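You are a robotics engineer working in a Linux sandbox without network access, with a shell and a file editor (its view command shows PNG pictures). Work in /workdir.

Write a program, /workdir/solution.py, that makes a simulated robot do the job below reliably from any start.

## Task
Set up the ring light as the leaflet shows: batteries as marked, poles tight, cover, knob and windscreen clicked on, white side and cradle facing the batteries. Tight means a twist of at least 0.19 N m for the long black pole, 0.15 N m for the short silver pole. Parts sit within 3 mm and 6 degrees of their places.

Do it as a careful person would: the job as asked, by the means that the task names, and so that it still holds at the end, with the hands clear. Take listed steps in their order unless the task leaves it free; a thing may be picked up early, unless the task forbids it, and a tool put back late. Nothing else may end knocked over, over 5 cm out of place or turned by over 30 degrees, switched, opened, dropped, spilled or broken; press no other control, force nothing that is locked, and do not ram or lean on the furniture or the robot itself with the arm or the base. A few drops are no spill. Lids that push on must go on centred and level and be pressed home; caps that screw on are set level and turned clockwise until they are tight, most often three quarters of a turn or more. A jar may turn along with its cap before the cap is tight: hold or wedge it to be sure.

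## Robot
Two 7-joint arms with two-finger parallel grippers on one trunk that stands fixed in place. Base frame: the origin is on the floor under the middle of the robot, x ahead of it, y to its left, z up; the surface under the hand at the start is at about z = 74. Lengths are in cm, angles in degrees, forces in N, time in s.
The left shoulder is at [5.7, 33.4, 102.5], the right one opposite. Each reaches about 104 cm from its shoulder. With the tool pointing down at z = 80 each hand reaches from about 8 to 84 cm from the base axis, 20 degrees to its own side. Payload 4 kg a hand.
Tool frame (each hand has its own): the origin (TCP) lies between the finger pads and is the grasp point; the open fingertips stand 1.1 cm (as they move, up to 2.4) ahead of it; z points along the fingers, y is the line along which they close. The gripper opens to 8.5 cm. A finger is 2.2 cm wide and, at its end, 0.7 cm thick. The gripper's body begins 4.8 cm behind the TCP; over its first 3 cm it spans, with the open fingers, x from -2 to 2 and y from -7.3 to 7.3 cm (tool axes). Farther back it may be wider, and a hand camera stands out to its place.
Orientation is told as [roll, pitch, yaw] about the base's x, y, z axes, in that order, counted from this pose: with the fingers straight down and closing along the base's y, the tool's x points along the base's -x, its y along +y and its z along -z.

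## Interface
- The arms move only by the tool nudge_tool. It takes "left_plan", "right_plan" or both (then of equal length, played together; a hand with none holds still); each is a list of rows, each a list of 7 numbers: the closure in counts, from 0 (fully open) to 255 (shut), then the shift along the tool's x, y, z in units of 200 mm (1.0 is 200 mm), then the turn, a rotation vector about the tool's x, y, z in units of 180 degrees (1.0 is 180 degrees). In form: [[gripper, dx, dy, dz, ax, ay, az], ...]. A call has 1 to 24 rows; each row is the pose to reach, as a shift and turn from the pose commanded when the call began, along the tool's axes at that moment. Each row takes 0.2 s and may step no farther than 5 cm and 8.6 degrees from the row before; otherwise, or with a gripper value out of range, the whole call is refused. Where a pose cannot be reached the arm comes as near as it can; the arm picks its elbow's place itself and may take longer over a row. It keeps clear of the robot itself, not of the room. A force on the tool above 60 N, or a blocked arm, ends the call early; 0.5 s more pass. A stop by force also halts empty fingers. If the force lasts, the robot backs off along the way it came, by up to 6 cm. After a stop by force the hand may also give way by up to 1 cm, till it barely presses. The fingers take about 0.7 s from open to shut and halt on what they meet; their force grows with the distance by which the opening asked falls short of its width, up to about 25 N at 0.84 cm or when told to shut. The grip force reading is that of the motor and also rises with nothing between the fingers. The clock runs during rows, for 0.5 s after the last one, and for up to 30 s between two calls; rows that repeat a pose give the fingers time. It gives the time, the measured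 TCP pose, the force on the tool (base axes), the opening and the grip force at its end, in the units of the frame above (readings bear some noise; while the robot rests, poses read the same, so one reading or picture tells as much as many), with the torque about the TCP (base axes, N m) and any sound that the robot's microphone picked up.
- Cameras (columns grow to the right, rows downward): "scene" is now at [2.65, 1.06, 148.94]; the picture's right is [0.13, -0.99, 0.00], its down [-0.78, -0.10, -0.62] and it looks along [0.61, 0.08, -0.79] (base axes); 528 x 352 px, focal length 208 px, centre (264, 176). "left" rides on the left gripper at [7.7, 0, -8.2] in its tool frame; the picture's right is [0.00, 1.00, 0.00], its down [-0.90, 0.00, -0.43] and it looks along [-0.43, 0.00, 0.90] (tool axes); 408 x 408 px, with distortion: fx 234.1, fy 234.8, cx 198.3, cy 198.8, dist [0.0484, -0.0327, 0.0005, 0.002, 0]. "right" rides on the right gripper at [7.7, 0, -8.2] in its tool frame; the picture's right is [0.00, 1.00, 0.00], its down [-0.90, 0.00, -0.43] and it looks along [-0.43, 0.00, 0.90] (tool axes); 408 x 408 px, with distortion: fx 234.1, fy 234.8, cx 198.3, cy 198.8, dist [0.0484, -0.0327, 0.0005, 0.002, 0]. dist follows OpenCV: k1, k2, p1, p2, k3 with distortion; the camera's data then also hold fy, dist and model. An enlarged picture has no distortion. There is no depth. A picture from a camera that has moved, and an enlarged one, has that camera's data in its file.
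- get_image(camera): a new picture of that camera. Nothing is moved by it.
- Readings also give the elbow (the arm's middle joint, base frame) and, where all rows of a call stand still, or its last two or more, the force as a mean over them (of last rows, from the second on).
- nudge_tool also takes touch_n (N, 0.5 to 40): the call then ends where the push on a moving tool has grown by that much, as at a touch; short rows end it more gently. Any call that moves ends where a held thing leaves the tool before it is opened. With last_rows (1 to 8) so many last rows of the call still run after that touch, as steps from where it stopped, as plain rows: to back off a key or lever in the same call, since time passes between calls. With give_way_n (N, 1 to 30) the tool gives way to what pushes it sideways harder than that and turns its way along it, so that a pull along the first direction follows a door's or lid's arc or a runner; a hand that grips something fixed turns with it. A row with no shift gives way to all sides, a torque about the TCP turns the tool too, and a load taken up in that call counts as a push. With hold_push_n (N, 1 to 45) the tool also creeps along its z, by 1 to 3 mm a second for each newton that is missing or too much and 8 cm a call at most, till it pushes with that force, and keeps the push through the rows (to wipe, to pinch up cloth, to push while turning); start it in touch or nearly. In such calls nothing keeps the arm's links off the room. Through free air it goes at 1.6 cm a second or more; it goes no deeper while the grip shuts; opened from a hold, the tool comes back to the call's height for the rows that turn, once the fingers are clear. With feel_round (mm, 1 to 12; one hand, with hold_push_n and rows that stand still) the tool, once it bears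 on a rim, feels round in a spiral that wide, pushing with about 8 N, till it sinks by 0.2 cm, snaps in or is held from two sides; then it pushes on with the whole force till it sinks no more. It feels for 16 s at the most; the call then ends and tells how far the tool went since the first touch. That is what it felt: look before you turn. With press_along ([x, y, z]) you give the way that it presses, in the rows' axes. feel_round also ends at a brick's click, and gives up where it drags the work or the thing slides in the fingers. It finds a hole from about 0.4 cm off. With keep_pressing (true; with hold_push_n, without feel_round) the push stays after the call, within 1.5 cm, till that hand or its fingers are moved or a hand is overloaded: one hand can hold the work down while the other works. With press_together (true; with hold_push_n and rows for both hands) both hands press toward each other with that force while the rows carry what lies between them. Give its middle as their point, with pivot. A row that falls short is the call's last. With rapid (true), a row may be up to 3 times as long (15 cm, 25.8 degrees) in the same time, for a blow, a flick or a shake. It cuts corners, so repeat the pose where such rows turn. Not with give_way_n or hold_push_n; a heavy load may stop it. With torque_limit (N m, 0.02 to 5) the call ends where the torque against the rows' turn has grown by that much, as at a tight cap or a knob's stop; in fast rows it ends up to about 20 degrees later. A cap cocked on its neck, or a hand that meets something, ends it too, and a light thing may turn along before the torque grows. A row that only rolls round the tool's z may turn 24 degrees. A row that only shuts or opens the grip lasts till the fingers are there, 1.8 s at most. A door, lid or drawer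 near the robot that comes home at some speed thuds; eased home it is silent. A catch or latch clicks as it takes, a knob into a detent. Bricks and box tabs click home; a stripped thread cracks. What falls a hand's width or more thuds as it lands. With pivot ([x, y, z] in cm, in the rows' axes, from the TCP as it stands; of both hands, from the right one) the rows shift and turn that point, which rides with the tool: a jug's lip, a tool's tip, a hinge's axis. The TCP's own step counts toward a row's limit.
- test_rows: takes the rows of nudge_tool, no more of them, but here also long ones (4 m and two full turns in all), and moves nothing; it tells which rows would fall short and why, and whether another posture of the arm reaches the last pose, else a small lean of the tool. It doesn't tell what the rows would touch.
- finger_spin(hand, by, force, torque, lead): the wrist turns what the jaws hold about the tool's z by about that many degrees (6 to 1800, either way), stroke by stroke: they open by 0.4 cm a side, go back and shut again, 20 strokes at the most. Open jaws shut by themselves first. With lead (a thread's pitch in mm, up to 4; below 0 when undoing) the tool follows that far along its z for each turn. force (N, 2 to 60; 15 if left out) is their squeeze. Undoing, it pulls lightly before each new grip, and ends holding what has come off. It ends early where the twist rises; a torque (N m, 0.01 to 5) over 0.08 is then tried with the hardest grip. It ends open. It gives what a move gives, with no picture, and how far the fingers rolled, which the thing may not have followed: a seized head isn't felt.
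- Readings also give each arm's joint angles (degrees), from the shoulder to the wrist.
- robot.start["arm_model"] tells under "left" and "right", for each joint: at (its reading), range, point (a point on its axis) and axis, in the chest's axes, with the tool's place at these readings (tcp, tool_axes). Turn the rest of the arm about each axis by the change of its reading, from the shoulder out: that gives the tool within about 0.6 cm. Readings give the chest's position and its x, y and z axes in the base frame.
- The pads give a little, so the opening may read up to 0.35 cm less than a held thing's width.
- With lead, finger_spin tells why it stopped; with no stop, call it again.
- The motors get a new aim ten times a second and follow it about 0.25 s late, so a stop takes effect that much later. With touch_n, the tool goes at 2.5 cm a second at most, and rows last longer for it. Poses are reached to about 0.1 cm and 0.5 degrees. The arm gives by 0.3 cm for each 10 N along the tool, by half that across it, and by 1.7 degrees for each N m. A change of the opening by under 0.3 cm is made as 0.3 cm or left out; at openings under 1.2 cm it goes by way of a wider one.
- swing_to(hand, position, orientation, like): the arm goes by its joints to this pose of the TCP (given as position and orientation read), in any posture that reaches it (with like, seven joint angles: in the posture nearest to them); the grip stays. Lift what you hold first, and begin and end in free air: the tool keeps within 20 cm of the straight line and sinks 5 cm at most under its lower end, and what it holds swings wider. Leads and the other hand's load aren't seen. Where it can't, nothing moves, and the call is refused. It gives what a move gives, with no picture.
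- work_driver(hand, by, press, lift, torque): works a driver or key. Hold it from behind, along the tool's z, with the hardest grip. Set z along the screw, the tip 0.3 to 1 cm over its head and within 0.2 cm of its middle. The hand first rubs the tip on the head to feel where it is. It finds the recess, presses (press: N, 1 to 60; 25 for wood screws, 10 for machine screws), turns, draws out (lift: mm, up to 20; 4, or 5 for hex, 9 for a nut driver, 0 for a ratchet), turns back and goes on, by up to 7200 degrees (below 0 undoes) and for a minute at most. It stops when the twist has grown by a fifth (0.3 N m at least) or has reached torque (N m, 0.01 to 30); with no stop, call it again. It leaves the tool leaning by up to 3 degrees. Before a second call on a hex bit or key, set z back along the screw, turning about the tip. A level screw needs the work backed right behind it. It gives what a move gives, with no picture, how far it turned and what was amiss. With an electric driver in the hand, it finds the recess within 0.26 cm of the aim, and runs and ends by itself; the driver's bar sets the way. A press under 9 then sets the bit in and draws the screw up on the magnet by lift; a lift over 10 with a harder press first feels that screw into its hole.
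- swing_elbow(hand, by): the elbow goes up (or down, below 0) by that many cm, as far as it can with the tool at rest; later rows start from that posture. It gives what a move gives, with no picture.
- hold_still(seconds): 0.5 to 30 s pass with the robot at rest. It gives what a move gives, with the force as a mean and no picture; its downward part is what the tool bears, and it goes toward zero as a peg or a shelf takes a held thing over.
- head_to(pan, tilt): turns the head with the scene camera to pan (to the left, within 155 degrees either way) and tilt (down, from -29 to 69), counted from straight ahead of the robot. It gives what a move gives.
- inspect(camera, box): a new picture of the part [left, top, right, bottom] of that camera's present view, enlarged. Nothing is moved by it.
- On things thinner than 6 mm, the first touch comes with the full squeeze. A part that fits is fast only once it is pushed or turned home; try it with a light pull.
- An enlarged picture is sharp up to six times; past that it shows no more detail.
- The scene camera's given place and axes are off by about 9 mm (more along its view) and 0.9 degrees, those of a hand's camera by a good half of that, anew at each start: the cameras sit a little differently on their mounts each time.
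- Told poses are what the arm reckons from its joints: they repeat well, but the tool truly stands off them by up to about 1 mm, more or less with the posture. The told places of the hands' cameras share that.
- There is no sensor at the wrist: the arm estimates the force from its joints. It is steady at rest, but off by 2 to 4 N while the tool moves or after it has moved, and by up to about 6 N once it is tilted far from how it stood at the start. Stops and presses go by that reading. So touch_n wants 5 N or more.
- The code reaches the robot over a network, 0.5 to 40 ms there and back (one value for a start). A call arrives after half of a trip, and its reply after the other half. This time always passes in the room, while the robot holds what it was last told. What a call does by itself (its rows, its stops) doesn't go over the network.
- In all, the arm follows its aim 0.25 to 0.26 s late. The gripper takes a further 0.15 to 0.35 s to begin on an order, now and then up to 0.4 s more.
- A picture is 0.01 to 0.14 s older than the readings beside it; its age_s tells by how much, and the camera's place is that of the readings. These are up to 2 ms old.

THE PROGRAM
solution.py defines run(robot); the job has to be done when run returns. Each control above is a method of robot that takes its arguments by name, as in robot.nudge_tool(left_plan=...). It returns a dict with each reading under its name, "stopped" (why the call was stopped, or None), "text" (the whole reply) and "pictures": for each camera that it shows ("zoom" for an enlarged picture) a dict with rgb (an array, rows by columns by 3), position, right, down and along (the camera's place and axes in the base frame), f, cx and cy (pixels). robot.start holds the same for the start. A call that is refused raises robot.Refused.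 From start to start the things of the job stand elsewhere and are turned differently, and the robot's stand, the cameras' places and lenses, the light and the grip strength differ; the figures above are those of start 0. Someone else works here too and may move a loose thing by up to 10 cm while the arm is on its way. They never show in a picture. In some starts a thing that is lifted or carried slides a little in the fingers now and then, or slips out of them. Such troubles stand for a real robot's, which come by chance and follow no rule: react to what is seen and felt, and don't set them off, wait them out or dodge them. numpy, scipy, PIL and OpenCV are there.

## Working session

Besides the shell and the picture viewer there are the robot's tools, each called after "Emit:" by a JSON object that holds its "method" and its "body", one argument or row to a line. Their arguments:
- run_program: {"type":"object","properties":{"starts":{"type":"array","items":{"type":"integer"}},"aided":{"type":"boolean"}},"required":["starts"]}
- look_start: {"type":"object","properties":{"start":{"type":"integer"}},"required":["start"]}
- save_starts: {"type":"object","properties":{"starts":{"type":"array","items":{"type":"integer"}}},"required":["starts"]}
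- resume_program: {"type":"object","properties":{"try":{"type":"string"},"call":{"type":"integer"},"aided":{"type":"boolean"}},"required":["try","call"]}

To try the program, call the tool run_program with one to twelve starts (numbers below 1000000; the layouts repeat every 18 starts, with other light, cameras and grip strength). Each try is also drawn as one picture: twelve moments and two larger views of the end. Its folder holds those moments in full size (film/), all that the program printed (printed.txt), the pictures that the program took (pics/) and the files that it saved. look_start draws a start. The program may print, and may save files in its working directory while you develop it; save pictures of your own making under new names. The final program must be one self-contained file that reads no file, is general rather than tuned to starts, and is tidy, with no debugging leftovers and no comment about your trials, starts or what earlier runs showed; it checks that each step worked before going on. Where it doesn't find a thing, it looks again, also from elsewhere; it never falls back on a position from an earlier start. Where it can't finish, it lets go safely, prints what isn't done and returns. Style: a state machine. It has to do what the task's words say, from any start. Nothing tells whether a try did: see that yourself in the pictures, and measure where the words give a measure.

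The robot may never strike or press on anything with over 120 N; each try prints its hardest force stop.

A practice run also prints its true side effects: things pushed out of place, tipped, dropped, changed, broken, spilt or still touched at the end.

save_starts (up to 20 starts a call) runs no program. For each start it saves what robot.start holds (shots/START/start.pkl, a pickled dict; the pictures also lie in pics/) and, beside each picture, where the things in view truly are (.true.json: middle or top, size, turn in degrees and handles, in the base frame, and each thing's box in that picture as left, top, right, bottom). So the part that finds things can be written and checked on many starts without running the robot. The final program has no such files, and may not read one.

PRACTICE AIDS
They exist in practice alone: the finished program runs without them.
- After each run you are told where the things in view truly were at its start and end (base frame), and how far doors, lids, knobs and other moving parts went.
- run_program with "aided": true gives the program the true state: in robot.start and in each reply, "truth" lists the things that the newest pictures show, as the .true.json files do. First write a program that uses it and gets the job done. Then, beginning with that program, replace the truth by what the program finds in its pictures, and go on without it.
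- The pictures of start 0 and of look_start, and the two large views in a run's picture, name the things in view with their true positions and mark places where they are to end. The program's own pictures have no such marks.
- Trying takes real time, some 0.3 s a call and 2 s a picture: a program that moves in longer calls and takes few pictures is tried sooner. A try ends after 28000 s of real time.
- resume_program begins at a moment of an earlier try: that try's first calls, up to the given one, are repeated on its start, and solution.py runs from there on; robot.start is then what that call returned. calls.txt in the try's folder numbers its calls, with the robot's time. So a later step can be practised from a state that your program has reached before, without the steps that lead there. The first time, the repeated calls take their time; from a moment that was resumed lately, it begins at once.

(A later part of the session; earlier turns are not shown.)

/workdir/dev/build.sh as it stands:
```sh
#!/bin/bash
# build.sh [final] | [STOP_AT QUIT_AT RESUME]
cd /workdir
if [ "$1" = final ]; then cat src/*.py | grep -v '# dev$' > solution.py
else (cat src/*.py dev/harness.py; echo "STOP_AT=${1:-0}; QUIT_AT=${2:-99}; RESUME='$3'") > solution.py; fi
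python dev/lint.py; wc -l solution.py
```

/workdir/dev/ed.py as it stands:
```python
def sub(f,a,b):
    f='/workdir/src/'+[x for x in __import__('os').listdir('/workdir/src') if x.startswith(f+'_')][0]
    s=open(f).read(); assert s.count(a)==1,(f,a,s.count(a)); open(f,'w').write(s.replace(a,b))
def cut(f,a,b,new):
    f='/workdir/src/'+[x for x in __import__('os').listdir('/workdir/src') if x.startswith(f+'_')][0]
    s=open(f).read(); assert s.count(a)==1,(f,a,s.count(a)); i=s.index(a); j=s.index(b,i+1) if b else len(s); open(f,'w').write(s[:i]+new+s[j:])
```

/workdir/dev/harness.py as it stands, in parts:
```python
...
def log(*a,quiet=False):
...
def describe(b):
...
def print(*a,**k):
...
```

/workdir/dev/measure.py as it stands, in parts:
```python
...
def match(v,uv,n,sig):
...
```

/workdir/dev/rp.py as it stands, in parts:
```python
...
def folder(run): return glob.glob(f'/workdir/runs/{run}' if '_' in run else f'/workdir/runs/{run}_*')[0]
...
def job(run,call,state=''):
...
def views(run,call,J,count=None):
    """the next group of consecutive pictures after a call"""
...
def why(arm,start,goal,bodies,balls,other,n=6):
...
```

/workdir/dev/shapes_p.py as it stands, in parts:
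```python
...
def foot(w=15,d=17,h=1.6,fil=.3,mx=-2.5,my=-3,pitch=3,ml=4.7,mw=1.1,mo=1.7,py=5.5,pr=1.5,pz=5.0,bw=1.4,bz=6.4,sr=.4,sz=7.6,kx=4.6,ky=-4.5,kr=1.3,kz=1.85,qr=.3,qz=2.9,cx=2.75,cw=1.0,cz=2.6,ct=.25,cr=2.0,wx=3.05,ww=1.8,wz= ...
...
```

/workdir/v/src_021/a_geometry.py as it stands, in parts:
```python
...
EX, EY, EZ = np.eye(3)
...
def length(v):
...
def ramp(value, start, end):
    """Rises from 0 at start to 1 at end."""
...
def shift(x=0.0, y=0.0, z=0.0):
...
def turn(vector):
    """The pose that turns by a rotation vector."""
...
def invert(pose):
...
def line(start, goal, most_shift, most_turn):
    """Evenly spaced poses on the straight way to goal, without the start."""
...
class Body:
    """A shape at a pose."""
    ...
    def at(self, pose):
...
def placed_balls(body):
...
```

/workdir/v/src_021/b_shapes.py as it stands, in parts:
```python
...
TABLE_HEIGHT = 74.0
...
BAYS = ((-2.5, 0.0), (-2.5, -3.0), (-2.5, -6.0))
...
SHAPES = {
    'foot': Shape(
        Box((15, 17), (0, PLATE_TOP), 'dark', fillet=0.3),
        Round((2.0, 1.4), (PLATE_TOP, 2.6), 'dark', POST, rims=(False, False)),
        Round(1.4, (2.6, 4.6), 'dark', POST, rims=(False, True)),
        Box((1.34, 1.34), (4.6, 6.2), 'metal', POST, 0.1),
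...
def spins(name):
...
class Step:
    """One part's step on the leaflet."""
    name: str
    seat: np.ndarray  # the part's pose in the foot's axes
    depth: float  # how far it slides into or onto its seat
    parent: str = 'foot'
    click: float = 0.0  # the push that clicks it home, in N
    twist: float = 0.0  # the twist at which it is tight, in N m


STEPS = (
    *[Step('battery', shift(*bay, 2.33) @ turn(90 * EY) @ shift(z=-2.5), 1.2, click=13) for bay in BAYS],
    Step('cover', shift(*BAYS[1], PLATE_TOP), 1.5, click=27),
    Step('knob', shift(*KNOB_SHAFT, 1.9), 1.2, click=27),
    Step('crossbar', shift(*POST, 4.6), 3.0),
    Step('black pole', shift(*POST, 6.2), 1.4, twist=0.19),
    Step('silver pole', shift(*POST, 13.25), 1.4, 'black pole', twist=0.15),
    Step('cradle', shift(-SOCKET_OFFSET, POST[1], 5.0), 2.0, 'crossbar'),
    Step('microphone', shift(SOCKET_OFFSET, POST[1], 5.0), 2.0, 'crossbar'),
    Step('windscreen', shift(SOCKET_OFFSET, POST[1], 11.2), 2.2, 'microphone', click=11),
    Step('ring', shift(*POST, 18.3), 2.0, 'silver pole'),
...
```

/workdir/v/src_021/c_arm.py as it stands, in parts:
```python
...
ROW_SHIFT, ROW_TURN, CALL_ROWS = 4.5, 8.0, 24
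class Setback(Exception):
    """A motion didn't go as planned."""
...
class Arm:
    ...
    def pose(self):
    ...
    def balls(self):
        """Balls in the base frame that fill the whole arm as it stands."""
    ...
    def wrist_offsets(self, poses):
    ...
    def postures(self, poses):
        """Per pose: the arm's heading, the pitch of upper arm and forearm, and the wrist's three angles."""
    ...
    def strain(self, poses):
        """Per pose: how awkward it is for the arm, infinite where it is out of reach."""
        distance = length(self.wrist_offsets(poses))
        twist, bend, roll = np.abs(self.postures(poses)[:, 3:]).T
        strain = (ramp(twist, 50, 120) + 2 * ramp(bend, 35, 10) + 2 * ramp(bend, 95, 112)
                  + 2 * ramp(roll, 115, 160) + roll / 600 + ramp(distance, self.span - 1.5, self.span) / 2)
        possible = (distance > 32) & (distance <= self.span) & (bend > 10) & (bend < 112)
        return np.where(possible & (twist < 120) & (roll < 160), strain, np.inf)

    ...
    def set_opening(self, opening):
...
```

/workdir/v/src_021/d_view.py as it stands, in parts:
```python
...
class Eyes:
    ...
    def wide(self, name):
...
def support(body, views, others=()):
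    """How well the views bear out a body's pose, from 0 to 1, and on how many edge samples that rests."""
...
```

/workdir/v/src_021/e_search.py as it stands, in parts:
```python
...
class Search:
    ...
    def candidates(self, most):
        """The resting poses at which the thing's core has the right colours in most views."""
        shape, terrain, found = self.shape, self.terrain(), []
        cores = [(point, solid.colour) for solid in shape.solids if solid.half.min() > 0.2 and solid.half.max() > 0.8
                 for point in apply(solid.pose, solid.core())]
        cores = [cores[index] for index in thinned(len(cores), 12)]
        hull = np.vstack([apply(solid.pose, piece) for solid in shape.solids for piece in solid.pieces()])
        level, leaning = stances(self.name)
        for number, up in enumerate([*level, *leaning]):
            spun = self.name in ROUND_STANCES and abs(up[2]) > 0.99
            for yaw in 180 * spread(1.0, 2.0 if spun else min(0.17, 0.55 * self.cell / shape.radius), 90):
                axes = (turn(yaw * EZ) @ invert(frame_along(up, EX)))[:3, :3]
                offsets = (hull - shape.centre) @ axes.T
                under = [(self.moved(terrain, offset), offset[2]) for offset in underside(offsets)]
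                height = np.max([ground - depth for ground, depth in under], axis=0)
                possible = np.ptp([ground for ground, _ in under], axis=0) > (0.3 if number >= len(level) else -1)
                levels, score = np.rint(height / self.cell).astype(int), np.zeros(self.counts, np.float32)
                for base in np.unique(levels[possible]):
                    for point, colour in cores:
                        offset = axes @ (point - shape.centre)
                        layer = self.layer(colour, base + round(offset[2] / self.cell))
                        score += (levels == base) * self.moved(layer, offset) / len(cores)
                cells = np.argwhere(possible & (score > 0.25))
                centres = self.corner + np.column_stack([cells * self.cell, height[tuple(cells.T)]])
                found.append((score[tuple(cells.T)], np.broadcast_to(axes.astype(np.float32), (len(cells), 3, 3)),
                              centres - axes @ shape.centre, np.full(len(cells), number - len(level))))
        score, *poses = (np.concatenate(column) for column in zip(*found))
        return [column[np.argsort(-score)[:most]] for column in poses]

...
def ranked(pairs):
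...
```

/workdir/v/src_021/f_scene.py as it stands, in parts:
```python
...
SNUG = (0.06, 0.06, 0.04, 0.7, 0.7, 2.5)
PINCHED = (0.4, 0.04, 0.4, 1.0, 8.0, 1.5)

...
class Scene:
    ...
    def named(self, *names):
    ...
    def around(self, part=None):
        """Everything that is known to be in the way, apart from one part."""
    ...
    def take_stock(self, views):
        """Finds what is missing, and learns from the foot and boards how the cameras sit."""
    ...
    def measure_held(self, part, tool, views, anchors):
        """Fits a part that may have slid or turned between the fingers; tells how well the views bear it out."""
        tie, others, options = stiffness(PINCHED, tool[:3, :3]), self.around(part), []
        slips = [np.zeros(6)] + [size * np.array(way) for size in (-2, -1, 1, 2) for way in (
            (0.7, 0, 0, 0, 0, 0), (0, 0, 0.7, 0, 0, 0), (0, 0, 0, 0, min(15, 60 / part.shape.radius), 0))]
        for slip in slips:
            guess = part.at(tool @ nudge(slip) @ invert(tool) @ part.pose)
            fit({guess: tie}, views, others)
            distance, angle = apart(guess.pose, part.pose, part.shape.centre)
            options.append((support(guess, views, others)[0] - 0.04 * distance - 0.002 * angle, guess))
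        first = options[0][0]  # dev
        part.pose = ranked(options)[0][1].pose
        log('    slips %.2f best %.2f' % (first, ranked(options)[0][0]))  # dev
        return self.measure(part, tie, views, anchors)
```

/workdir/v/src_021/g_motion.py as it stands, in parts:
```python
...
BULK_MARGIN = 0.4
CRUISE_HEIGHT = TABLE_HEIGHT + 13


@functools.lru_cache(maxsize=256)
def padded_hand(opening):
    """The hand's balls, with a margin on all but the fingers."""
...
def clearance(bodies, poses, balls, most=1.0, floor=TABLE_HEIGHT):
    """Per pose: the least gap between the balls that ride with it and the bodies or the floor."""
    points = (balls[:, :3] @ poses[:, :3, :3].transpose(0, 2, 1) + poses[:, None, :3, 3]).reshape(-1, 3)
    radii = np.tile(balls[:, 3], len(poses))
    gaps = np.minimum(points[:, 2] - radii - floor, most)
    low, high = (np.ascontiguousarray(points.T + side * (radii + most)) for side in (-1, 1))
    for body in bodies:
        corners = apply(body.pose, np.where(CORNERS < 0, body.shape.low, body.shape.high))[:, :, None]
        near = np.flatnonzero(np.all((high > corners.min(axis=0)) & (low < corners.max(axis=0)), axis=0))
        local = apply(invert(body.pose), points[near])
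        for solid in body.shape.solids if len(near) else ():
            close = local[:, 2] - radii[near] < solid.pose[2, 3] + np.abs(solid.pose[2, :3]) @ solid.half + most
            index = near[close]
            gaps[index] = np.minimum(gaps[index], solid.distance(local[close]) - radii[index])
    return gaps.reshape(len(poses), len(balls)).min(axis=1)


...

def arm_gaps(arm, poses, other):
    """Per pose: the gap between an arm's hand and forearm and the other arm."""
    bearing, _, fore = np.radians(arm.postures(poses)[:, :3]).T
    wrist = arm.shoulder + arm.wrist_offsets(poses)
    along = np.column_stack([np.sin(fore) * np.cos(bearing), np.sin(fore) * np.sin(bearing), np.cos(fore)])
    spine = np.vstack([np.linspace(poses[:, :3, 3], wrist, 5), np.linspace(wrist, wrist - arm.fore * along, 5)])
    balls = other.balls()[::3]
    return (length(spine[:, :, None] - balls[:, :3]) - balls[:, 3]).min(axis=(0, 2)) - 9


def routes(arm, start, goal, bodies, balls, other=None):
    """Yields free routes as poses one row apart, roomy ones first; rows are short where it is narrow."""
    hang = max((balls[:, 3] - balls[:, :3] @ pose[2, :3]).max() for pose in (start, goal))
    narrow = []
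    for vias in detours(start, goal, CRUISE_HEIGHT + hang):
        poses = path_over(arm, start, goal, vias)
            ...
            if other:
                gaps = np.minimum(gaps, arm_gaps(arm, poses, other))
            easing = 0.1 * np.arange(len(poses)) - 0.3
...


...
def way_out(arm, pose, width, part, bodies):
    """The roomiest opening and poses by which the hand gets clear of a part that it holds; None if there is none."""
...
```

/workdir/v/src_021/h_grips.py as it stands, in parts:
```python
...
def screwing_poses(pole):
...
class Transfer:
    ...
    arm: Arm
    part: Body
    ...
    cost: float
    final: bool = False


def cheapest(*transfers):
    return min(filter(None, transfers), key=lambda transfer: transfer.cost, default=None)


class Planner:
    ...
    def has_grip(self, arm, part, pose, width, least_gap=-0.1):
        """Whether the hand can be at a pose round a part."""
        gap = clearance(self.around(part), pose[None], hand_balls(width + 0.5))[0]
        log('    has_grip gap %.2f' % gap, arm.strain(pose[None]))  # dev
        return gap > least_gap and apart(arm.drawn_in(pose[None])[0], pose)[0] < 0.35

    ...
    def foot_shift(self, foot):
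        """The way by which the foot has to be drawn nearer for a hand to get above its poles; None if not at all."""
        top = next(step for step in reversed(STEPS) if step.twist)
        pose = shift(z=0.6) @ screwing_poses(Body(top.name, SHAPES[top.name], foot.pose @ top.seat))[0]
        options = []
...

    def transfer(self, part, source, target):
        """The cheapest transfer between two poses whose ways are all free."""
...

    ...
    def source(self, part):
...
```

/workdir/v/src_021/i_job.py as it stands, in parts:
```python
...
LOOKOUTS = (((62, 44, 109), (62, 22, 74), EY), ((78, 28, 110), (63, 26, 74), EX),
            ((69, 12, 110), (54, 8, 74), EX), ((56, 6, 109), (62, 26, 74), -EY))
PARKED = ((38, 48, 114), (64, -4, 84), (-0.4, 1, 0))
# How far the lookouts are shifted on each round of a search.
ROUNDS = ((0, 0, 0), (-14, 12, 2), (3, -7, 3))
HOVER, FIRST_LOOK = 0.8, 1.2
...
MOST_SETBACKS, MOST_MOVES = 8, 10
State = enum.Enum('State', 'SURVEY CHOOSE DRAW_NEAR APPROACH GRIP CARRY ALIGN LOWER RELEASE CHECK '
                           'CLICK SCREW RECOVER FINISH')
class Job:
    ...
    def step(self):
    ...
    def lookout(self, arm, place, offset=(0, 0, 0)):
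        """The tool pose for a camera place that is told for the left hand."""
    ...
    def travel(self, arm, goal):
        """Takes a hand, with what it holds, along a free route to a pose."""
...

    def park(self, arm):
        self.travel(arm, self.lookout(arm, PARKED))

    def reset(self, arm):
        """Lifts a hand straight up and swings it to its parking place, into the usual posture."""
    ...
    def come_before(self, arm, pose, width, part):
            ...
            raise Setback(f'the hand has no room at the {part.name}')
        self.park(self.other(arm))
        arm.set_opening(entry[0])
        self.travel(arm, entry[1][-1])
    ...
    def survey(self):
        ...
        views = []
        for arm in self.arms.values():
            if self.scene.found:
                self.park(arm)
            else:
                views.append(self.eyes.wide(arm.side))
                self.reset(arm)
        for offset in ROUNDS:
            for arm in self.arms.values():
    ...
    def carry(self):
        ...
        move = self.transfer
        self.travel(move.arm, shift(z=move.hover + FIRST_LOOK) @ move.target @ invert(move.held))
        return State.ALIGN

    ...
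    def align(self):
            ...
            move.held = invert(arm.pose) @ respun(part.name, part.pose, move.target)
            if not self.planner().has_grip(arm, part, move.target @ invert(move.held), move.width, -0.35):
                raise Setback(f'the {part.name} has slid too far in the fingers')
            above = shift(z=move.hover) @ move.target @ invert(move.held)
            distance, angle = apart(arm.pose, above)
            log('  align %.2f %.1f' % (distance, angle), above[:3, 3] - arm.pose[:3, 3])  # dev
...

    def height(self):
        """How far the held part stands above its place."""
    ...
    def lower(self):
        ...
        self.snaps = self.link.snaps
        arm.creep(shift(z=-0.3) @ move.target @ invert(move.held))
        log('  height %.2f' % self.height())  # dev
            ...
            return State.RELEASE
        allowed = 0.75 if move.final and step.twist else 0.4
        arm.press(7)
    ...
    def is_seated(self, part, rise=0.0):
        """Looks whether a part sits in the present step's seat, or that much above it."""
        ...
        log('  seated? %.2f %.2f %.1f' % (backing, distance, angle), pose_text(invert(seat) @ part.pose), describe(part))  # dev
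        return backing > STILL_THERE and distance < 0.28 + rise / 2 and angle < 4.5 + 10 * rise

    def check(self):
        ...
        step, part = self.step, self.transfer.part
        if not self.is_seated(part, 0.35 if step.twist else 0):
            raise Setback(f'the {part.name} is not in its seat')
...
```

View /workdir/v/a.png

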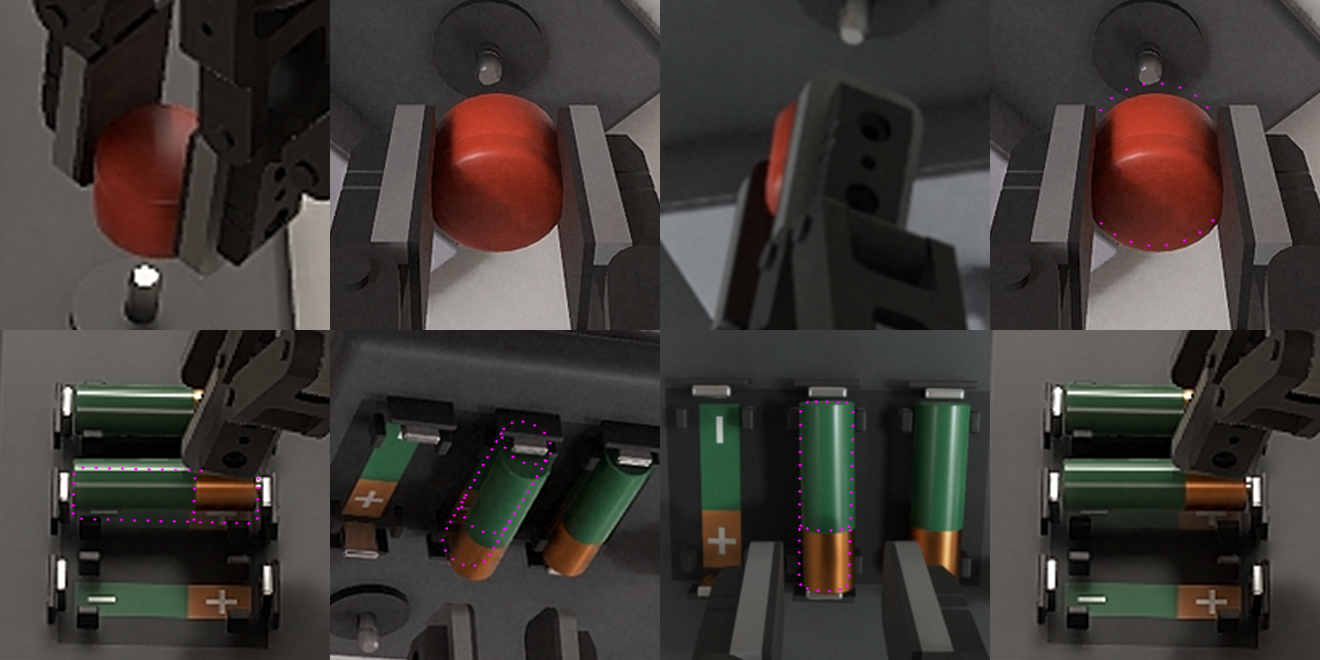

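```bash
cd /workdir && python - <<'EOF'
exec(open('/workdir/dev/ed.py').read())
sub('c','''        possible = (distance > 32) & (distance <= self.span) &''','''        strain += ramp(-self.sign * poses[:, 1, 3], 12, 42)
        possible = (distance > 32) & (distance < self.span + 0.05) &''')
cut('g','def arm_gaps(','def routes(','''def spine(arm, poses):
    """Per pose: points along the hand and the forearm."""
    bearing, _, fore = np.radians(arm.postures(poses)[:, :3]).T
    wrist = arm.shoulder + arm.wrist_offsets(poses)
    along = np.column_stack([np.sin(fore) * np.cos(bearing), np.sin(fore) * np.sin(bearing), np.cos(fore)])
    return np.vstack([np.linspace(poses[:, :3, 3], wrist, 5), np.linspace(wrist, wrist - arm.fore * along, 5)])


def arm_gaps(arm, poses, other, other_pose):
    """Per pose: the gap between an arm and the other arm, which stands at a pose of its own."""
    distances = length(spine(arm, poses)[:, :, None] - spine(other, other_pose[None])[:, 0])
    return (distances - SPINE_RADII - SPINE_RADII[:, None, None]).min(axis=(0, 2))


''')
sub('g','CRUISE_HEIGHT = TABLE_HEIGHT + 13\n','CRUISE_HEIGHT = TABLE_HEIGHT + 13\nSPINE_RADII = np.array([6.0, 10.4, 9.0] + [6.0] * 7)\n')
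sub('g','arm_gaps(arm, poses, other))','arm_gaps(arm, poses, other, other.pose))')
sub('i','''PARKED = ((38, 48, 114), (64, -4, 84), (-0.4, 1, 0))
''','''PARKED = ((38, 48, 114), (64, -4, 84), (-0.4, 1, 0))
ASIDE = ((22, 70, 116), (48, 36, 78), (-0.6, 1, 0))
''')
sub('i','''    def park(self, arm):
        self.travel(arm, self.lookout(arm, PARKED))
''','''    def park(self, arm, *poses):
        """Sends a hand to where it watches the work, or aside if the other one needs the room at some poses."""
        other, parked = self.other(arm), self.lookout(arm, PARKED)
        crowded = arm_gaps(other, np.array([other.pose, *poses]), arm, parked).min() < 7
        self.travel(arm, self.lookout(arm, ASIDE) if crowded else parked)

    def park_both(self):
        for arm in sorted(self.arms.values(), key=lambda arm: arm.sign * arm.pose[1, 3]):
            self.park(arm)
''')
sub('i','''        self.park(self.other(arm))
        arm.set_opening(entry[0])''','''        if arm.sign * arm.pose[1, 3] > -arm.sign * self.other(arm).pose[1, 3]:
            self.park(self.other(arm))
        self.park(self.other(arm), pose, shift(z=12) @ pose)
        arm.set_opening(entry[0])''')
sub('i','''        if arm.sign * arm.pose[1, 3] > -arm.sign * self.other(arm).pose[1, 3]:
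            self.park(self.other(arm))
''','')
sub('i','''        for arm in self.arms.values():
            if self.scene.found:
                self.park(arm)
            else:
                views.append(self.eyes.wide(arm.side))
                self.reset(arm)
''','''        for arm in () if self.scene.found else self.arms.values():
            views.append(self.eyes.wide(arm.side))
            self.reset(arm)
        self.park_both()
''')
sub('i','''        for arm in self.arms.values():
            self.park(arm)


def run''','''        self.park_both()


def run''')
sub('i','''        self.travel(move.arm, shift(z=move.hover + FIRST_LOOK) @ move.target @ invert(move.held))
''','''        above = shift(z=move.hover + FIRST_LOOK) @ move.placing
        self.park(self.other(move.arm), above, shift(z=10) @ above)
        self.travel(move.arm, above)
        self.park(self.other(move.arm))
''')
sub('i','''            if not self.planner().has_grip(arm, part, move.target @ invert(move.held), move.width, -0.35):
                raise Setback(f'the {part.name} has slid too far in the fingers')
            above = shift(z=move.hover) @ move.target @ invert(move.held)
''','''            if not self.planner().has_grip(arm, part, move.placing, move.width, -0.35):
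                return self.respin()
            above = shift(z=move.hover) @ move.placing
''')
sub('i','''    def height(self):''','''    def respin(self):
        """Chooses another way round to put down a part that lies in the hand otherwise than planned."""
        move, planner = self.transfer, self.planner()
        poses = [pose for pose in move.target @ spins(move.part.name) @ invert(move.held)
                 if planner.has_grip(move.arm, move.part, pose, move.width, -0.2)]
        strain, best = ranked([(-np.inf, None)] + [
            (-move.arm.strain(np.array([pose, shift(z=move.hover) @ pose])).max(), pose) for pose in poses])[0]
        self.moves += 1
        if np.isinf(strain) or self.moves > MOST_MOVES:
            raise Setback(f'the {move.part.name} has slid too far in the fingers')
        move.held = invert(best) @ move.target
        return State.CARRY

    def height(self):''')
sub('i','shift(z=-0.3) @ move.target @ invert(move.held)','shift(z=-0.3) @ move.placing')
sub('h','''    final: bool = False
''','''    final: bool = False

    @property
    def placing(self):
        """The tool's pose when the part is at its target."""
        return self.target @ invert(self.held)
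''')
sub('h','''        log('    has_grip gap %.2f' % gap, arm.strain(pose[None]))  # dev
''','''        log('    has_grip gap %.2f' % gap, arm.strain(pose[None]), quiet=least_gap == -0.2 or gap > 0.1 and arm.strain(pose[None])[0] < 9)  # dev
''')
sub('i','allowed = 0.75 if move.final and step.twist else 0.4','allowed = 0.35 + move.final * step.proud')
sub('i','self.is_seated(part, 0.35 if step.twist else 0)','self.is_seated(part, step.proud if self.link.snaps == self.snaps else 0)')
sub('i','''distance < 0.28 + rise / 2 and angle < 4.5 + 10 * rise''','''distance < 0.28 + rise and angle < 4.5 + 10 * rise''')
sub('b','''    click: float = 0.0''','''    proud: float = 0.0  # how high it stands until it is clicked or screwed home
    click: float = 0.0''')
sub('b','1.2, click=13) for bay in BAYS]','1.2, proud=0.4, click=14)\n      for bay in BAYS]')
sub('b','1.5, click=27','1.5, proud=0.12, click=27')
sub('b','1.9), 1.2, click=27','1.9), 1.2, proud=0.12, click=27')
sub('b','1.4, twist=0.19','1.4, proud=0.37, twist=0.19')
sub('b',"'black pole', twist=0.15","'black pole', proud=0.37, twist=0.15")
sub('b',"'microphone', click=11","'microphone', proud=0.3, click=11")
cut('h','''        pose = shift(z=0.6) @ screwing_poses''','''    def transfer(self''','''        pose = shift(z=top.proud) @ screwing_poses(Body(top.name, SHAPES[top.name], foot.pose @ top.seat))[0]

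        def overreach(way):
            return min(length(arm.wrist_offsets(shift(*way) @ pose)) - arm.span for arm in self.arms)

        def bother(way):
            poses = line(foot.pose, shift(*way) @ foot.pose, 1.0, ROW_TURN)
            gap = clearance(self.around(foot), poses, foot.shape.balls, 0.5, floor=0).min()
            return 8 * max(overreach(way), -0.2) + overreach(way) - 3 * gap + 2 * max(length(way) - 4.5, 0)

        if overreach(np.zeros(3)) < 0.05:
            return None
        return min((-distance * turn(angle * EZ)[:3, 0] for distance in np.arange(1, 12, 0.5)
                    for angle in range(-30, 31, 10)), key=bother)

''')
sub('f','''            options.append((support(guess, views, others)[0] - 0.04 * distance - 0.002 * angle, guess))''','''            doubt = 0.06 * slip.any() + 0.03 * distance + 0.002 * angle
            options.append((support(guess, views, others)[0] - doubt, guess))''')
sub('f','PINCHED = (0.4, 0.04, 0.4, 1.0, 8.0, 1.5)','PINCHED = (0.4, 0.04, 0.4, 0.7, 4.0, 1.0)')
EOF
cat > /tmp/a.py <<'EOF'
exec(open('/workdir/dev/rp.py').read())
J=job('021',42,'DRAW_NEAR'); P=J.planner(); foot=J.scene.foot; print(P.foot_shift(foot))
for g in(-12,0,12):
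  J.eyes.gaze[1]=g
  for a in J.arms.values():
    p,q=J.lookout(a,PARKED),J.lookout(a,ASIDE); o=J.other(a)
    print(g,a.side,q[:3,3],a.strain(np.array([p,q])),a.postures(q[None]),len(next(routes(a,p,q,[],padded_hand(8.5)),[])),arm_gaps(o,np.array([J.lookout(o,l) for l in LOOKOUTS]),a,p))
J=job('021',112,'APPROACH'); m=J.transfer; o=J.other(m.arm); p=m.part.pose@m.grip; print(arm_gaps(m.arm,np.array([p,shift(z=12)@p,m.placing,shift(z=13)@m.placing]),o,J.lookout(o,ASIDE)),arm_gaps(m.arm,np.array([p,shift(z=12)@p,m.placing,shift(z=13)@m.placing]),o,J.lookout(o,PARKED)))
EOF
python /tmp/a.py
```

```text
None
-12 left [ 27.73  49.56 111.49] [0.13 0.09] [[ 63.19  -4.43  98.39 -22.71  88.36 -54.33]] 7 [57.05 51.55 37.   37.03]
-12 right [ 27.73 -73.56 111.49] [0.09 0.72] [[-75.59  26.91  90.29  21.1  100.49  45.84]] 7 [60.44 55.22 37.   37.03]
0 left [ 27.73  61.56 111.49] [0.1  0.08] [[ 71.18  10.62  97.3  -21.57  92.36 -47.41]] 8 [60.44 55.22 37.   37.03]
0 right [ 27.73 -61.56 111.49] [0.1  0.08] [[-71.19  10.67  97.28  21.57  92.38  47.4 ]] 8 [60.44 55.22 37.   37.03]
12 left [ 27.73  73.56 111.49] [0.09 0.72] [[ 75.58  26.86  90.32 -21.1  100.46 -45.84]] 7 [60.44 55.22 37.   37.03]
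12 right [ 27.73 -49.56 111.49] [0.13 0.09] [[-63.22  -4.39  98.4   22.7   88.37  54.29]] 7 [57.07 51.57 37.   37.03]
[35.33 33.69 58.3  57.29] [ 9.37  7.06 37.99 33.06]
```

```bash
cd /workdir && dev/build.sh 0 4
```

```text
2270 solution.py
```

Emit:
{"method": "run_program", "body": {
  "starts": [0,2,5,9,12,16],
  "aided": true
}}

```text
start 0: the program did not end by itself; ended at 57 s after 40 calls; force stops 0; side effects: none; picture: runs/022_start0/film.png
truly, at the start (base frame, cm): ring light foot middle [58.5, 7.0, 77.8], turned -90.0 degrees; crossbar middle [60.6, 31.3, 76.3], turned -90.0 degrees; small light ring middle [64.3, -22.5, 84.4], turned -74.0 degrees; phone cradle middle [54.2, -30.1, 79.6], turned -74.0 degrees; microphone middle [61.3, -24.8, 79.3], turned 111.0 degrees; battery middle [53.5, 15.3, 74.7], turned -180.0 degrees; battery middle [52.0, 50.1, 74.7], turned -11.0 degrees; battery middle [66.8, 21.9, 74.7], turned 95.0 degrees; battery cover middle [44.2, 25.5, 76.7], turned 168.0 degrees; dimmer knob middle [66.1, 40.4, 75.4], turned -6.0 degrees; long black pole middle [47.5, -24.2, 79.3], turned 108.0 degrees; short silver pole middle [71.7, -14.6, 75.3], turned -72.0 degrees; foam windscreen middle [48.5, -15.3, 77.0], turned 147.0 degrees; battery parts board middle [54.1, 31.3, 74.9], turned -90.0 degrees; ring parts board middle [57.2, -21.4, 75.5], turned -74.0 degrees
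truly, at the end (base frame, cm): ring light foot middle [58.5, 7.0, 77.8], turned -90.0 degrees; crossbar middle [60.6, 31.3, 76.3], turned -90.0 degrees; small light ring middle [64.3, -22.5, 84.4], turned -74.0 degrees; phone cradle middle [54.2, -30.1, 79.6], turned -74.0 degrees; microphone middle [61.3, -24.8, 79.3], turned 111.0 degrees; battery middle [53.5, 15.3, 74.7], turned -180.0 degrees; battery middle [52.0, 50.1, 74.7], turned -11.0 degrees; battery middle [66.8, 21.9, 74.7], turned 95.0 degrees; battery cover middle [44.2, 25.5, 76.7], turned 168.0 degrees; dimmer knob middle [66.1, 40.4, 75.4], turned -6.0 degrees; long black pole middle [47.5, -24.2, 79.3], turned 108.0 degrees; short silver pole middle [71.7, -14.6, 75.3], turned -72.0 degrees; foam windscreen middle [48.5, -15.3, 77.0], turned 147.0 degrees; ring parts board middle [57.2, -21.4, 75.5], turned -74.0 degrees; battery parts board middle [54.1, 31.3, 74.9], turned -90.0 degrees

start 2: the program ran to its end; ended at 688 s after 512 calls; force stops 0; side effects: none; picture: runs/022_start2/film.png
truly, at the start (base frame, cm): ring light foot middle [58.5, 7.0, 77.8], turned -90.0 degrees; crossbar middle [60.4, 32.3, 76.3], turned -87.0 degrees; small light ring middle [63.0, -23.9, 84.4], turned -93.0 degrees; phone cradle middle [51.1, -27.9, 79.6], turned -93.0 degrees; microphone middle [58.8, -8.0, 79.3], turned 39.0 degrees; battery middle [69.0, 27.8, 74.7], turned -82.0 degrees; battery middle [54.6, 44.2, 75.8], turned -91.0 degrees; battery middle [47.2, 34.7, 76.2], turned 3.0 degrees; battery cover middle [49.8, 26.7, 76.7], turned -131.0 degrees; dimmer knob middle [54.4, 16.8, 75.2], turned 16.0 degrees; short silver pole middle [46.6, -24.6, 78.6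], turned -5.0 degrees; foam windscreen middle [49.9, -7.8, 77.0], turned 162.0 degrees; battery parts board middle [53.9, 31.9, 74.9], turned -87.0 degrees; ring parts board middle [56.7, -20.6, 75.5], turned -93.0 degrees; A-marked shoe rack shelf middle [86.5, 15.5, 75.9], turned 5.0 degrees
truly, at the end (base frame, cm): ring light foot middle [58.5, 7.0, 77.8], turned -90.0 degrees; crossbar middle [64.0, 7.0, 79.8], turned -90.0 degrees; small light ring middle [63.0, -23.9, 84.4], turned -93.0 degrees; phone cradle middle [51.1, -27.9, 79.6], turned -93.0 degrees; microphone middle [58.8, -8.0, 79.3], turned 39.0 degrees; battery middle [58.5, 9.5, 76.3], turned -90.0 degrees; battery middle [55.5, 9.5, 76.3], turned -90.0 degrees; battery middle [52.5, 9.5, 76.3], turned -90.0 degrees; battery cover middle [55.5, 9.5, 77.2], turned -90.0 degrees; dimmer knob middle [54.0, 2.5, 76.8], turned 55.0 degrees; long black pole middle [47.9, 22.4, 76.4], turned 78.0 degrees; short silver pole middle [46.6, -24.6, 78.6], turned -5.0 degrees; foam windscreen middle [49.9, -7.8, 77.0], turned 162.0 degrees; ring parts board middle [56.7, -20.6, 75.5], turned -93.0 degrees; battery parts board middle [53.9, 32.0, 74.9], turned -87.0 degrees
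approach, battery: the battery is not where it was
carry, crossbar: stopped in row 4 (left hand): the held thing left the tool; the commanded pose is now the measured one
approach, black pole: there is no free route
approach, black pole: there is no free route
approach, black pole: there is no free route
approach, black pole: there is no free route
halted 6

start 5: the program ran to its end; ended at 1399 s after 917 calls; force stops 0; side effects: none; picture: runs/022_start5/film.png
truly, at the start (base frame, cm): ring light foot middle [63.5, 12.0, 77.8], turned -90.0 degrees; crossbar middle [67.9, 44.8, 76.3], turned 81.0 degrees; small light ring middle [65.8, -16.8, 84.4], turned -92.0 degrees; phone cradle middle [53.9, -20.9, 79.6], turned -92.0 degrees; microphone middle [71.0, -8.1, 78.2], turned 89.0 degrees; battery middle [52.5, 37.1, 75.8], turned -174.0 degrees; battery middle [58.4, 50.9, 75.3], turned 117.0 degrees; battery middle [59.1, 39.8, 75.8], turned -90.0 degrees; battery cover middle [51.3, 25.7, 76.5], turned 105.0 degrees; dimmer knob middle [64.3, 29.2, 76.0], turned -73.0 degrees; long black pole middle [51.4, -0.9, 79.3], turned -11.0 degrees; short silver pole middle [58.8, 3.8, 76.7], turned -13.0 degrees; foam windscreen middle [75.0, -11.6, 75.7], turned -143.0 degrees; ring parts board middle [59.5, -13.6, 75.5], turned -92.0 degrees; battery parts board middle [61.0, 36.5, 74.9], turned -90.0 degrees
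truly, at the end (base frame, cm): ring light foot middle [63.6, 12.0, 77.8], turned -90.0 degrees; crossbar middle [69.1, 11.9, 79.8], turned -90.0 degrees; small light ring middle [69.1, 11.9, 101.5], turned -94.0 degrees; phone cradle middle [68.8, 22.4, 83.5], turned -90.0 degrees; microphone middle [69.1, 1.4, 83.2], turned 90.0 degrees; battery middle [60.6, 14.5, 76.3], turned -90.0 degrees; battery middle [57.6, 14.5, 76.3], turned -90.0 degrees; battery middle [63.6, 14.5, 76.3], turned -91.0 degrees; battery cover middle [60.6, 14.5, 77.2], turned 89.0 degrees; dimmer knob middle [59.0, 7.5, 76.8], turned 180.0 degrees; long black pole middle [69.1, 11.9, 84.4], turned 9.0 degrees; short silver pole middle [69.1, 11.9, 90.7], turned -51.0 degrees; foam windscreen middle [69.1, 1.4, 87.1], turned -24.0 degrees; ring parts board middle [59.4, -13.6, 75.5], turned -92.0 degrees; battery parts board middle [61.0, 36.5, 74.9], turned -90.0 degrees
approach, silver pole: there is no free route
lower, microphone: the microphone does not go in
approach, microphone: there is no free route
approach, microphone: there is no free route
grip, windscreen: the fingers missed the windscreen
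approach, ring: there is no free route
carry, ring: there is no free route
The ring light is set up.

start 9: the program ran to its end; ended at 1110 s after 739 calls; force stops 0; side effects: none; picture: runs/022_start9/film.png
truly, at the start (base frame, cm): ring light foot middle [54.1, 1.9, 77.8], turned 179.0 degrees; crossbar middle [71.0, 28.9, 76.3], turned 73.0 degrees; small light ring middle [67.5, -25.5, 84.4], turned -90.0 degrees; phone cradle middle [55.7, -30.0, 79.6], turned -90.0 degrees; microphone middle [72.8, -8.5, 78.2], turned 156.0 degrees; battery middle [62.2, 30.6, 75.8], turned -169.0 degrees; battery middle [54.5, 32.8, 76.2], turned 0.0 degrees; battery middle [52.6, 19.4, 75.8], turned -29.0 degrees; battery cover middle [71.8, 11.9, 76.3], turned -88.0 degrees; dimmer knob middle [49.1, 38.0, 74.9], turned 156.0 degrees; long black pole middle [72.9, -24.8, 78.2], turned 172.0 degrees; short silver pole middle [61.1, -40.2, 75.2], turned -14.0 degrees; foam windscreen middle [53.6, -10.6, 77.0], turned -51.0 degrees; ring parts board middle [61.0, -22.5, 75.5], turned -90.0 degrees; battery parts board middle [61.0, 26.5, 74.9], turned -90.0 degrees
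truly, at the end (base frame, cm): ring light foot middle [54.1, 1.9, 77.8], turned 179.0 degrees; crossbar middle [54.0, -3.6, 79.8], turned -2.0 degrees; small light ring middle [67.4, -25.4, 84.4], turned -136.0 degrees; phone cradle middle [64.5, -3.6, 83.5], turned 178.0 degrees; microphone middle [43.5, -3.2, 83.2], turned 178.0 degrees; battery middle [56.6, 1.8, 76.3], turned 179.0 degrees; battery middle [56.7, 7.8, 76.3], turned 179.0 degrees; battery middle [56.7, 4.8, 76.5], turned -180.0 degrees; battery cover middle [56.7, 4.8, 77.2], turned 178.0 degrees; dimmer knob middle [49.7, 6.5, 76.8], turned 128.0 degrees; long black pole middle [54.0, -3.6, 84.4], turned 173.0 degrees; short silver pole middle [54.0, -3.6, 90.7], turned 116.0 degrees; foam windscreen middle [53.6, -10.6, 77.0], turned -51.0 degrees; battery parts board middle [61.0, 26.5, 74.9], turned -90.0 degrees
approach, battery: there is no free route
approach, battery: there is no free route
approach, battery: there is no free route
approach, battery: there is no free route
approach, windscreen: there is no free route
approach, windscreen: there is no free route
approach, windscreen: there is no free route
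approach, windscreen: there is no free route
halted 10

start 12: the program ran to its end; ended at 1061 s after 691 calls; force stops 0; side effects: none; picture: runs/022_start12/film.png
truly, at the start (base frame, cm): ring light foot middle [63.5, 12.0, 77.8], turned -90.0 degrees; crossbar middle [66.3, 41.3, 76.3], turned 87.0 degrees; small light ring middle [68.4, -16.9, 84.4], turned -77.0 degrees; phone cradle middle [57.9, -23.8, 79.6], turned -77.0 degrees; microphone middle [63.1, -18.7, 79.3], turned 135.0 degrees; battery middle [74.2, 37.7, 74.7], turned -73.0 degrees; battery middle [53.0, 52.1, 74.7], turned 134.0 degrees; battery middle [72.7, 27.8, 75.4], turned -22.0 degrees; battery cover middle [52.7, 25.3, 76.7], turned 100.0 degrees; dimmer knob middle [59.1, 50.6, 75.2], turned -18.0 degrees; long black pole middle [57.8, 2.4, 76.3], turned 46.0 degrees; short silver pole middle [57.7, -8.9, 78.6], turned -133.0 degrees; foam windscreen middle [75.3, -8.9, 75.7], turned 82.0 degrees; battery parts board middle [61.0, 35.8, 74.9], turned -91.0 degrees
truly, at the end (base frame, cm): ring light foot middle [63.5, 12.0, 77.8], turned -90.0 degrees; crossbar middle [69.0, 11.9, 79.8], turned -90.0 degrees; small light ring middle [69.0, 11.9, 101.5], turned -90.0 degrees; phone cradle middle [68.7, 22.5, 83.5], turned -89.0 degrees; microphone middle [69.1, 1.5, 83.2], turned -179.0 degrees; battery middle [57.5, 14.5, 76.3], turned -90.0 degrees; battery middle [60.5, 14.5, 76.3], turned -90.0 degrees; battery middle [63.5, 14.5, 76.3], turned -90.0 degrees; battery cover middle [60.5, 14.5, 77.2], turned 90.0 degrees; dimmer knob middle [59.0, 7.5, 76.8], turned 145.0 degrees; long black pole middle [69.0, 12.0, 84.4], turned 7.0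 degrees; short silver pole middle [69.0, 12.0, 90.7], turned -71.0 degrees; foam windscreen middle [69.1, 1.5, 87.1], turned -180.0 degrees; battery parts board middle [61.0, 35.8, 74.9], turned -91.0 degrees
approach, black pole: there is no free route
approach, black pole: there is no free route
approach, black pole: there is no free route
lower, windscreen: stopped in row 8 (left hand): the held thing left the tool; the commanded pose is now the measured one
approach, windscreen: there is no free route
The ring light is set up.

start 16: the program ran to its end; ended at 1113 s after 697 calls; force stops 0; side effects: none; picture: runs/022_start16/film.png
truly, at the start (base frame, cm): ring light foot middle [68.5, -3.0, 77.8], turned -90.0 degrees; crossbar middle [71.4, 21.3, 76.3], turned -94.0 degrees; small light ring middle [72.8, -31.9, 84.4], turned -91.0 degrees; phone cradle middle [60.9, -36.2, 79.6], turned -91.0 degrees; microphone middle [81.2, -33.1, 75.1], turned -83.0 degrees; battery middle [77.9, 23.1, 74.7], turned -112.0 degrees; battery middle [63.8, 42.0, 74.7], turned -14.0 degrees; battery middle [65.0, 22.2, 75.8], turned 119.0 degrees; battery cover middle [62.9, 14.0, 76.7], turned 99.0 degrees; dimmer knob middle [55.4, 27.1, 76.0], turned -111.0 degrees; long black pole middle [61.9, -21.9, 79.3], turned -100.0 degrees; short silver pole middle [53.3, -12.5, 75.3], turned -136.0 degrees; foam windscreen middle [69.4, -12.4, 75.7], turned 172.0 degrees; ring parts board middle [66.3, -28.8, 75.5], turned -91.0 degrees; battery parts board middle [64.9, 21.8, 74.9], turned -94.0 degrees
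truly, at the end (base frame, cm): ring light foot middle [64.1, -3.3, 77.8], turned -90.0 degrees; crossbar middle [69.6, -3.3, 79.8], turned -90.0 degrees; small light ring middle [60.9, -23.7, 84.4], turned 180.0 degrees; phone cradle middle [69.3, 7.2, 83.5], turned -90.0 degrees; microphone middle [69.5, -13.9, 83.2], turned -180.0 degrees; battery middle [58.1, -0.8, 76.4], turned -91.0 degrees; battery middle [64.1, -0.8, 76.3], turned -90.0 degrees; battery middle [61.1, -0.8, 76.3], turned -90.0 degrees; battery cover middle [61.1, -0.8, 77.2], turned 90.0 degrees; dimmer knob middle [59.5, -7.8, 76.8], turned -91.0 degrees; long black pole middle [69.6, -3.3, 84.4], turned -112.0 degrees; short silver pole middle [69.6, -3.3, 90.7], turned 58.0 degrees; foam windscreen middle [69.2, -12.7, 75.7], turned -177.0 degrees
carry, silver pole: stopped in row 3 (right hand): the held thing left the tool; the commanded pose is now the measured one
choose, windscreen: no grip was found
choose, windscreen: no grip was found
choose, windscreen: no grip was found
choose, windscreen: no grip was found
halted 10
```

```bash
cd /workdir; tail -qn1 runs/022_*/log.txt | cut -c1-200; cat runs/022_start0/printed.txt; ls -la runs/022_start0 | head -12; free -m; dmesg 2>/dev/null | tail -3; cat /sys/fs/cgroup/memory.events /sys/fs/cgroup/memory.max /sys/fs/cgroup/memory.peak 2>/dev/null
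```

```text
  adopt board [0.56 0.55 0.32 0.32 0.29] [ 57.2  -21.57  74.59] yaw 106.1 tilt 0.1 | err [-0.   -0.17 -0.91] yaw -74 tilt 0
END real 1139
END real 1265
END real 813
END real 1517
END real 1098
total 1552
drwxr-xr-x  5 agent agent    4096 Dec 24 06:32 .
drwxr-xr-x 59 agent agent    4096 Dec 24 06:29 ..
-rw-r--r--  1 agent agent     773 Jan  1  1970 calls.txt
drwxr-xr-x  2 agent agent    4096 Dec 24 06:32 film
-rw-r--r--  1 agent agent 1445369 Jan  1  1970 film.png
-rw-r--r--  1 agent agent    1687 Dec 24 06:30 log.txt
drwxr-xr-x  2 agent agent    4096 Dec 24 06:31 pics
-rw-r--r--  1 agent agent       0 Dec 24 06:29 printed.txt
drwxr-xr-x  2 agent agent    4096 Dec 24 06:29 rec
-rw-r--r--  1 agent agent  114500 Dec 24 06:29 solution.py
               total        used        free      shared  buff/cache   available
Mem:            3984         454        3029          13         728        3529
Swap:              0           0           0
```

```bash
cd /workdir && cat > /tmp/m.py <<'EOF'
exec(open('/workdir/dev/rp.py').read())
import resource,tracemalloc
rss=lambda: resource.getrusage(resource.RUSAGE_SELF).ru_maxrss//1024
print('start',rss()); J=job('022_start0',0); V=views('022_start0',0,J,14); print(len(V),rss())
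tracemalloc.start()
def log(*a,**k):
    if a[0]=='  adopt': print(a[1],[x>>20 for x in tracemalloc.get_traced_memory()],rss(),end='; '); tracemalloc.reset_peak()
t=time.time(); J.scene.take_stock(V); print(time.time()-t); del V
for st in STEPS[2:]:
    p=J.scene.named(st.name)[0]; tracemalloc.reset_peak(); J.planner().source(p); print(st.name,[x>>20 for x in tracemalloc.get_traced_memory()],end='; ')
EOF
python /tmp/m.py &
cat > /tmp/a.py <<'EOF'
exec(open('/workdir/dev/rp.py').read())
import re
for r in sorted(glob.glob('/workdir/runs/022_*')):
    r=os.path.basename(r); L=open(folder(r)+'/log.txt').read().split('\n'); n=0
    for i,l in enumerate(L):
        if re.match('[A-Z_]+ .* call',l): st=l; k=i
        if 'no free route' in l:
            print(r,st,sum('test' in x for x in L[k:i]),L[i-1][:200] if 'test' in L[i-1] else '')
EOF
python /tmp/a.py; wait
```

```text
022_start12 APPROACH black pole call 230 t=296 real 469 0 
022_start12 APPROACH black pole call 270 t=344 real 523 0 
022_start12 APPROACH black pole call 306 t=386 real 560 0 
022_start12 APPROACH windscreen call 582 t=919 real 1008 0 
022_start2 APPROACH black pole call 399 t=566 real 721 0 
022_start2 APPROACH black pole call 439 t=607 real 755 0 
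022_start2 APPROACH black pole call 476 t=646 real 784 0 
022_start2 APPROACH black pole call 512 t=684 real 813 0 
022_start5 APPROACH silver pole call 331 t=496 real 687 0 
022_start5 APPROACH microphone call 585 t=953 real 1103 0 
022_start5 APPROACH microphone call 627 t=1000 real 1146 0 
022_start5 APPROACH ring call 810 t=1249 real 1365 0 
022_start5 CARRY ring call 862 t=1324 real 1423 0 
022_start9 APPROACH battery call 73 t=122 real 252 0 
022_start9 APPROACH battery call 117 t=178 real 298 0 
022_start9 APPROACH battery call 159 t=229 real 340 0 
022_start9 APPROACH battery call 238 t=336 real 427 0 
022_start9 APPROACH windscreen call 627 t=983 real 996 0 
022_start9 APPROACH windscreen call 667 t=1027 real 1033 0 
022_start9 APPROACH windscreen call 703 t=1067 real 1066 0 
022_start9 APPROACH windscreen call 739 t=1107 real 1097 0 
start 82
14 91
foot [108, 183] 292; board [126, 179] 292; board [131, 182] 293; ring [149, 1051] 1167; cradle [160, 223] 1167; crossbar [169, 234] 1167; cover [178, 267] 1167; windscreen [187, 218] 1167; knob [197, 242] 1167; battery [215, 262] 1167; battery [215, 262] 1167; battery [215, 262] 1167; black pole [215, 249] 1167; microphone [215, 389] 1167; silver pole [217, 352] 1167; 71.66411519050598
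battery [0, 194]; cover [0, 7]; knob [0, 26]; crossbar [0, 8]; black pole [0, 91]; silver pole [0, 79]; cradle [1, 8]; microphone [1, 125]; windscreen [1, 63]; ring [2, 29]; 
```

```bash
cd /workdir && python - <<'EOF'
exec(open('/workdir/dev/ed.py').read())
sub('e','''                cells = np.argwhere(possible & (score > 0.25))
''','''                cells = np.argwhere(possible & (score > 0.25))
                cells = cells[np.argsort(-score[tuple(cells.T)])[:most // (1 if spun else 15)]]
''')
sub('g','''    points = (balls[:, :3] @ poses''','''    if len(poses) > 600:
        return np.concatenate([clearance(bodies, half, balls, most, floor) for half in np.array_split(poses, 2)])
    points = (balls[:, :3] @ poses''')
EOF
python /tmp/m.py > /tmp/m.txt &
cat > /tmp/a.py <<'EOF'
exec(open('/workdir/dev/rp.py').read())
for r,c in(('12',230),('12',582),('2',399),('5',331),('5',585),('5',810),('9',73),('9',627)):
    J=job('022_start'+r,c,'APPROACH'); m=J.transfer; arm=m.arm; o=J.other(arm); p=m.part.pose@m.grip; e=way_out(arm,p,m.width,m.part,J.scene.around(m.part)); print(r,c,describe(m),'other at',o.pose[:3,3],'own',arm.pose[:3,3],arm_gaps(arm,np.array([arm.pose,p,shift(z=12)@p]),o,J.lookout(o,PARKED)))
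    print('  other route',next(routes(o,o.pose,J.lookout(o,PARKED),J.scene.around(),padded_hand(4.),arm),None) is not None, arm.postures(np.array([arm.pose,e[1][-1]])).ravel())
    why(arm,arm.pose,e[1][-1],J.scene.around(),padded_hand(e[0]),o,1)
J=job('022_start5',862,'CARRY'); m=J.transfer; arm=m.arm; g=shift(z=m.hover+FIRST_LOOK)@m.placing; print(describe(m)); why(arm,arm.pose,g,J.scene.around(m.part),np.vstack([padded_hand(2.1),placed_balls(m.part.at(m.held))]),J.other(arm),3)
EOF
python /tmp/a.py; wait; cat /tmp/m.txt
```

```text
12 230 black pole right final=True cost 1.3 w 2.5 tilt 29>45 grip [0.5  0.07 4.  ] pick [57.92  2.12 76.73] put [69.14 11.51 84.17] other at [68.92 12.   84.41] own [ 42.42 -37.13 112.12] [57.3  14.71 13.69]
  other route True [-37.56   2.88 104.6   38.28  80.6   62.47  47.6   73.35  98.66 -23.15  98.19 -55.55]
start 82
14 91
foot [108, 183] 291; board [126, 179] 291; board [131, 182] 293; ring [149, 229] 338; cradle [160, 223] 344; crossbar [169, 228] 349; cover [178, 221] 349; windscreen [187, 218] 349; knob [197, 242] 363; battery [215, 262] 390; battery [215, 262] 390; battery [215, 262] 390; black pole [215, 247] 390; microphone [215, 275] 397; silver pole [217, 268] 397; 74.79791903495789
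battery [0, 15]; cover [0, 7]; knob [0, 10]; crossbar [0, 8]; black pole [0, 13]; silver pole [1, 17]; cradle [1, 8]; microphone [1, 15]; windscreen [1, 13]; ring [2, 10]; Traceback (most recent call last):
  File "/tmp/a.py", line 5, in <module>
    why(arm,arm.pose,e[1][-1],J.scene.around(),padded_hand(e[0]),o,1)
    ~~~^^^^^^^^^^^^^^^^^^^^^^^^^^^^^^^^^^^^^^^^^^^^^^^^^^^^^^^^^^^^^^
  File "<string>", line 32, in why
TypeError: arm_gaps() missing 1 required positional argument: 'other_pose'
```

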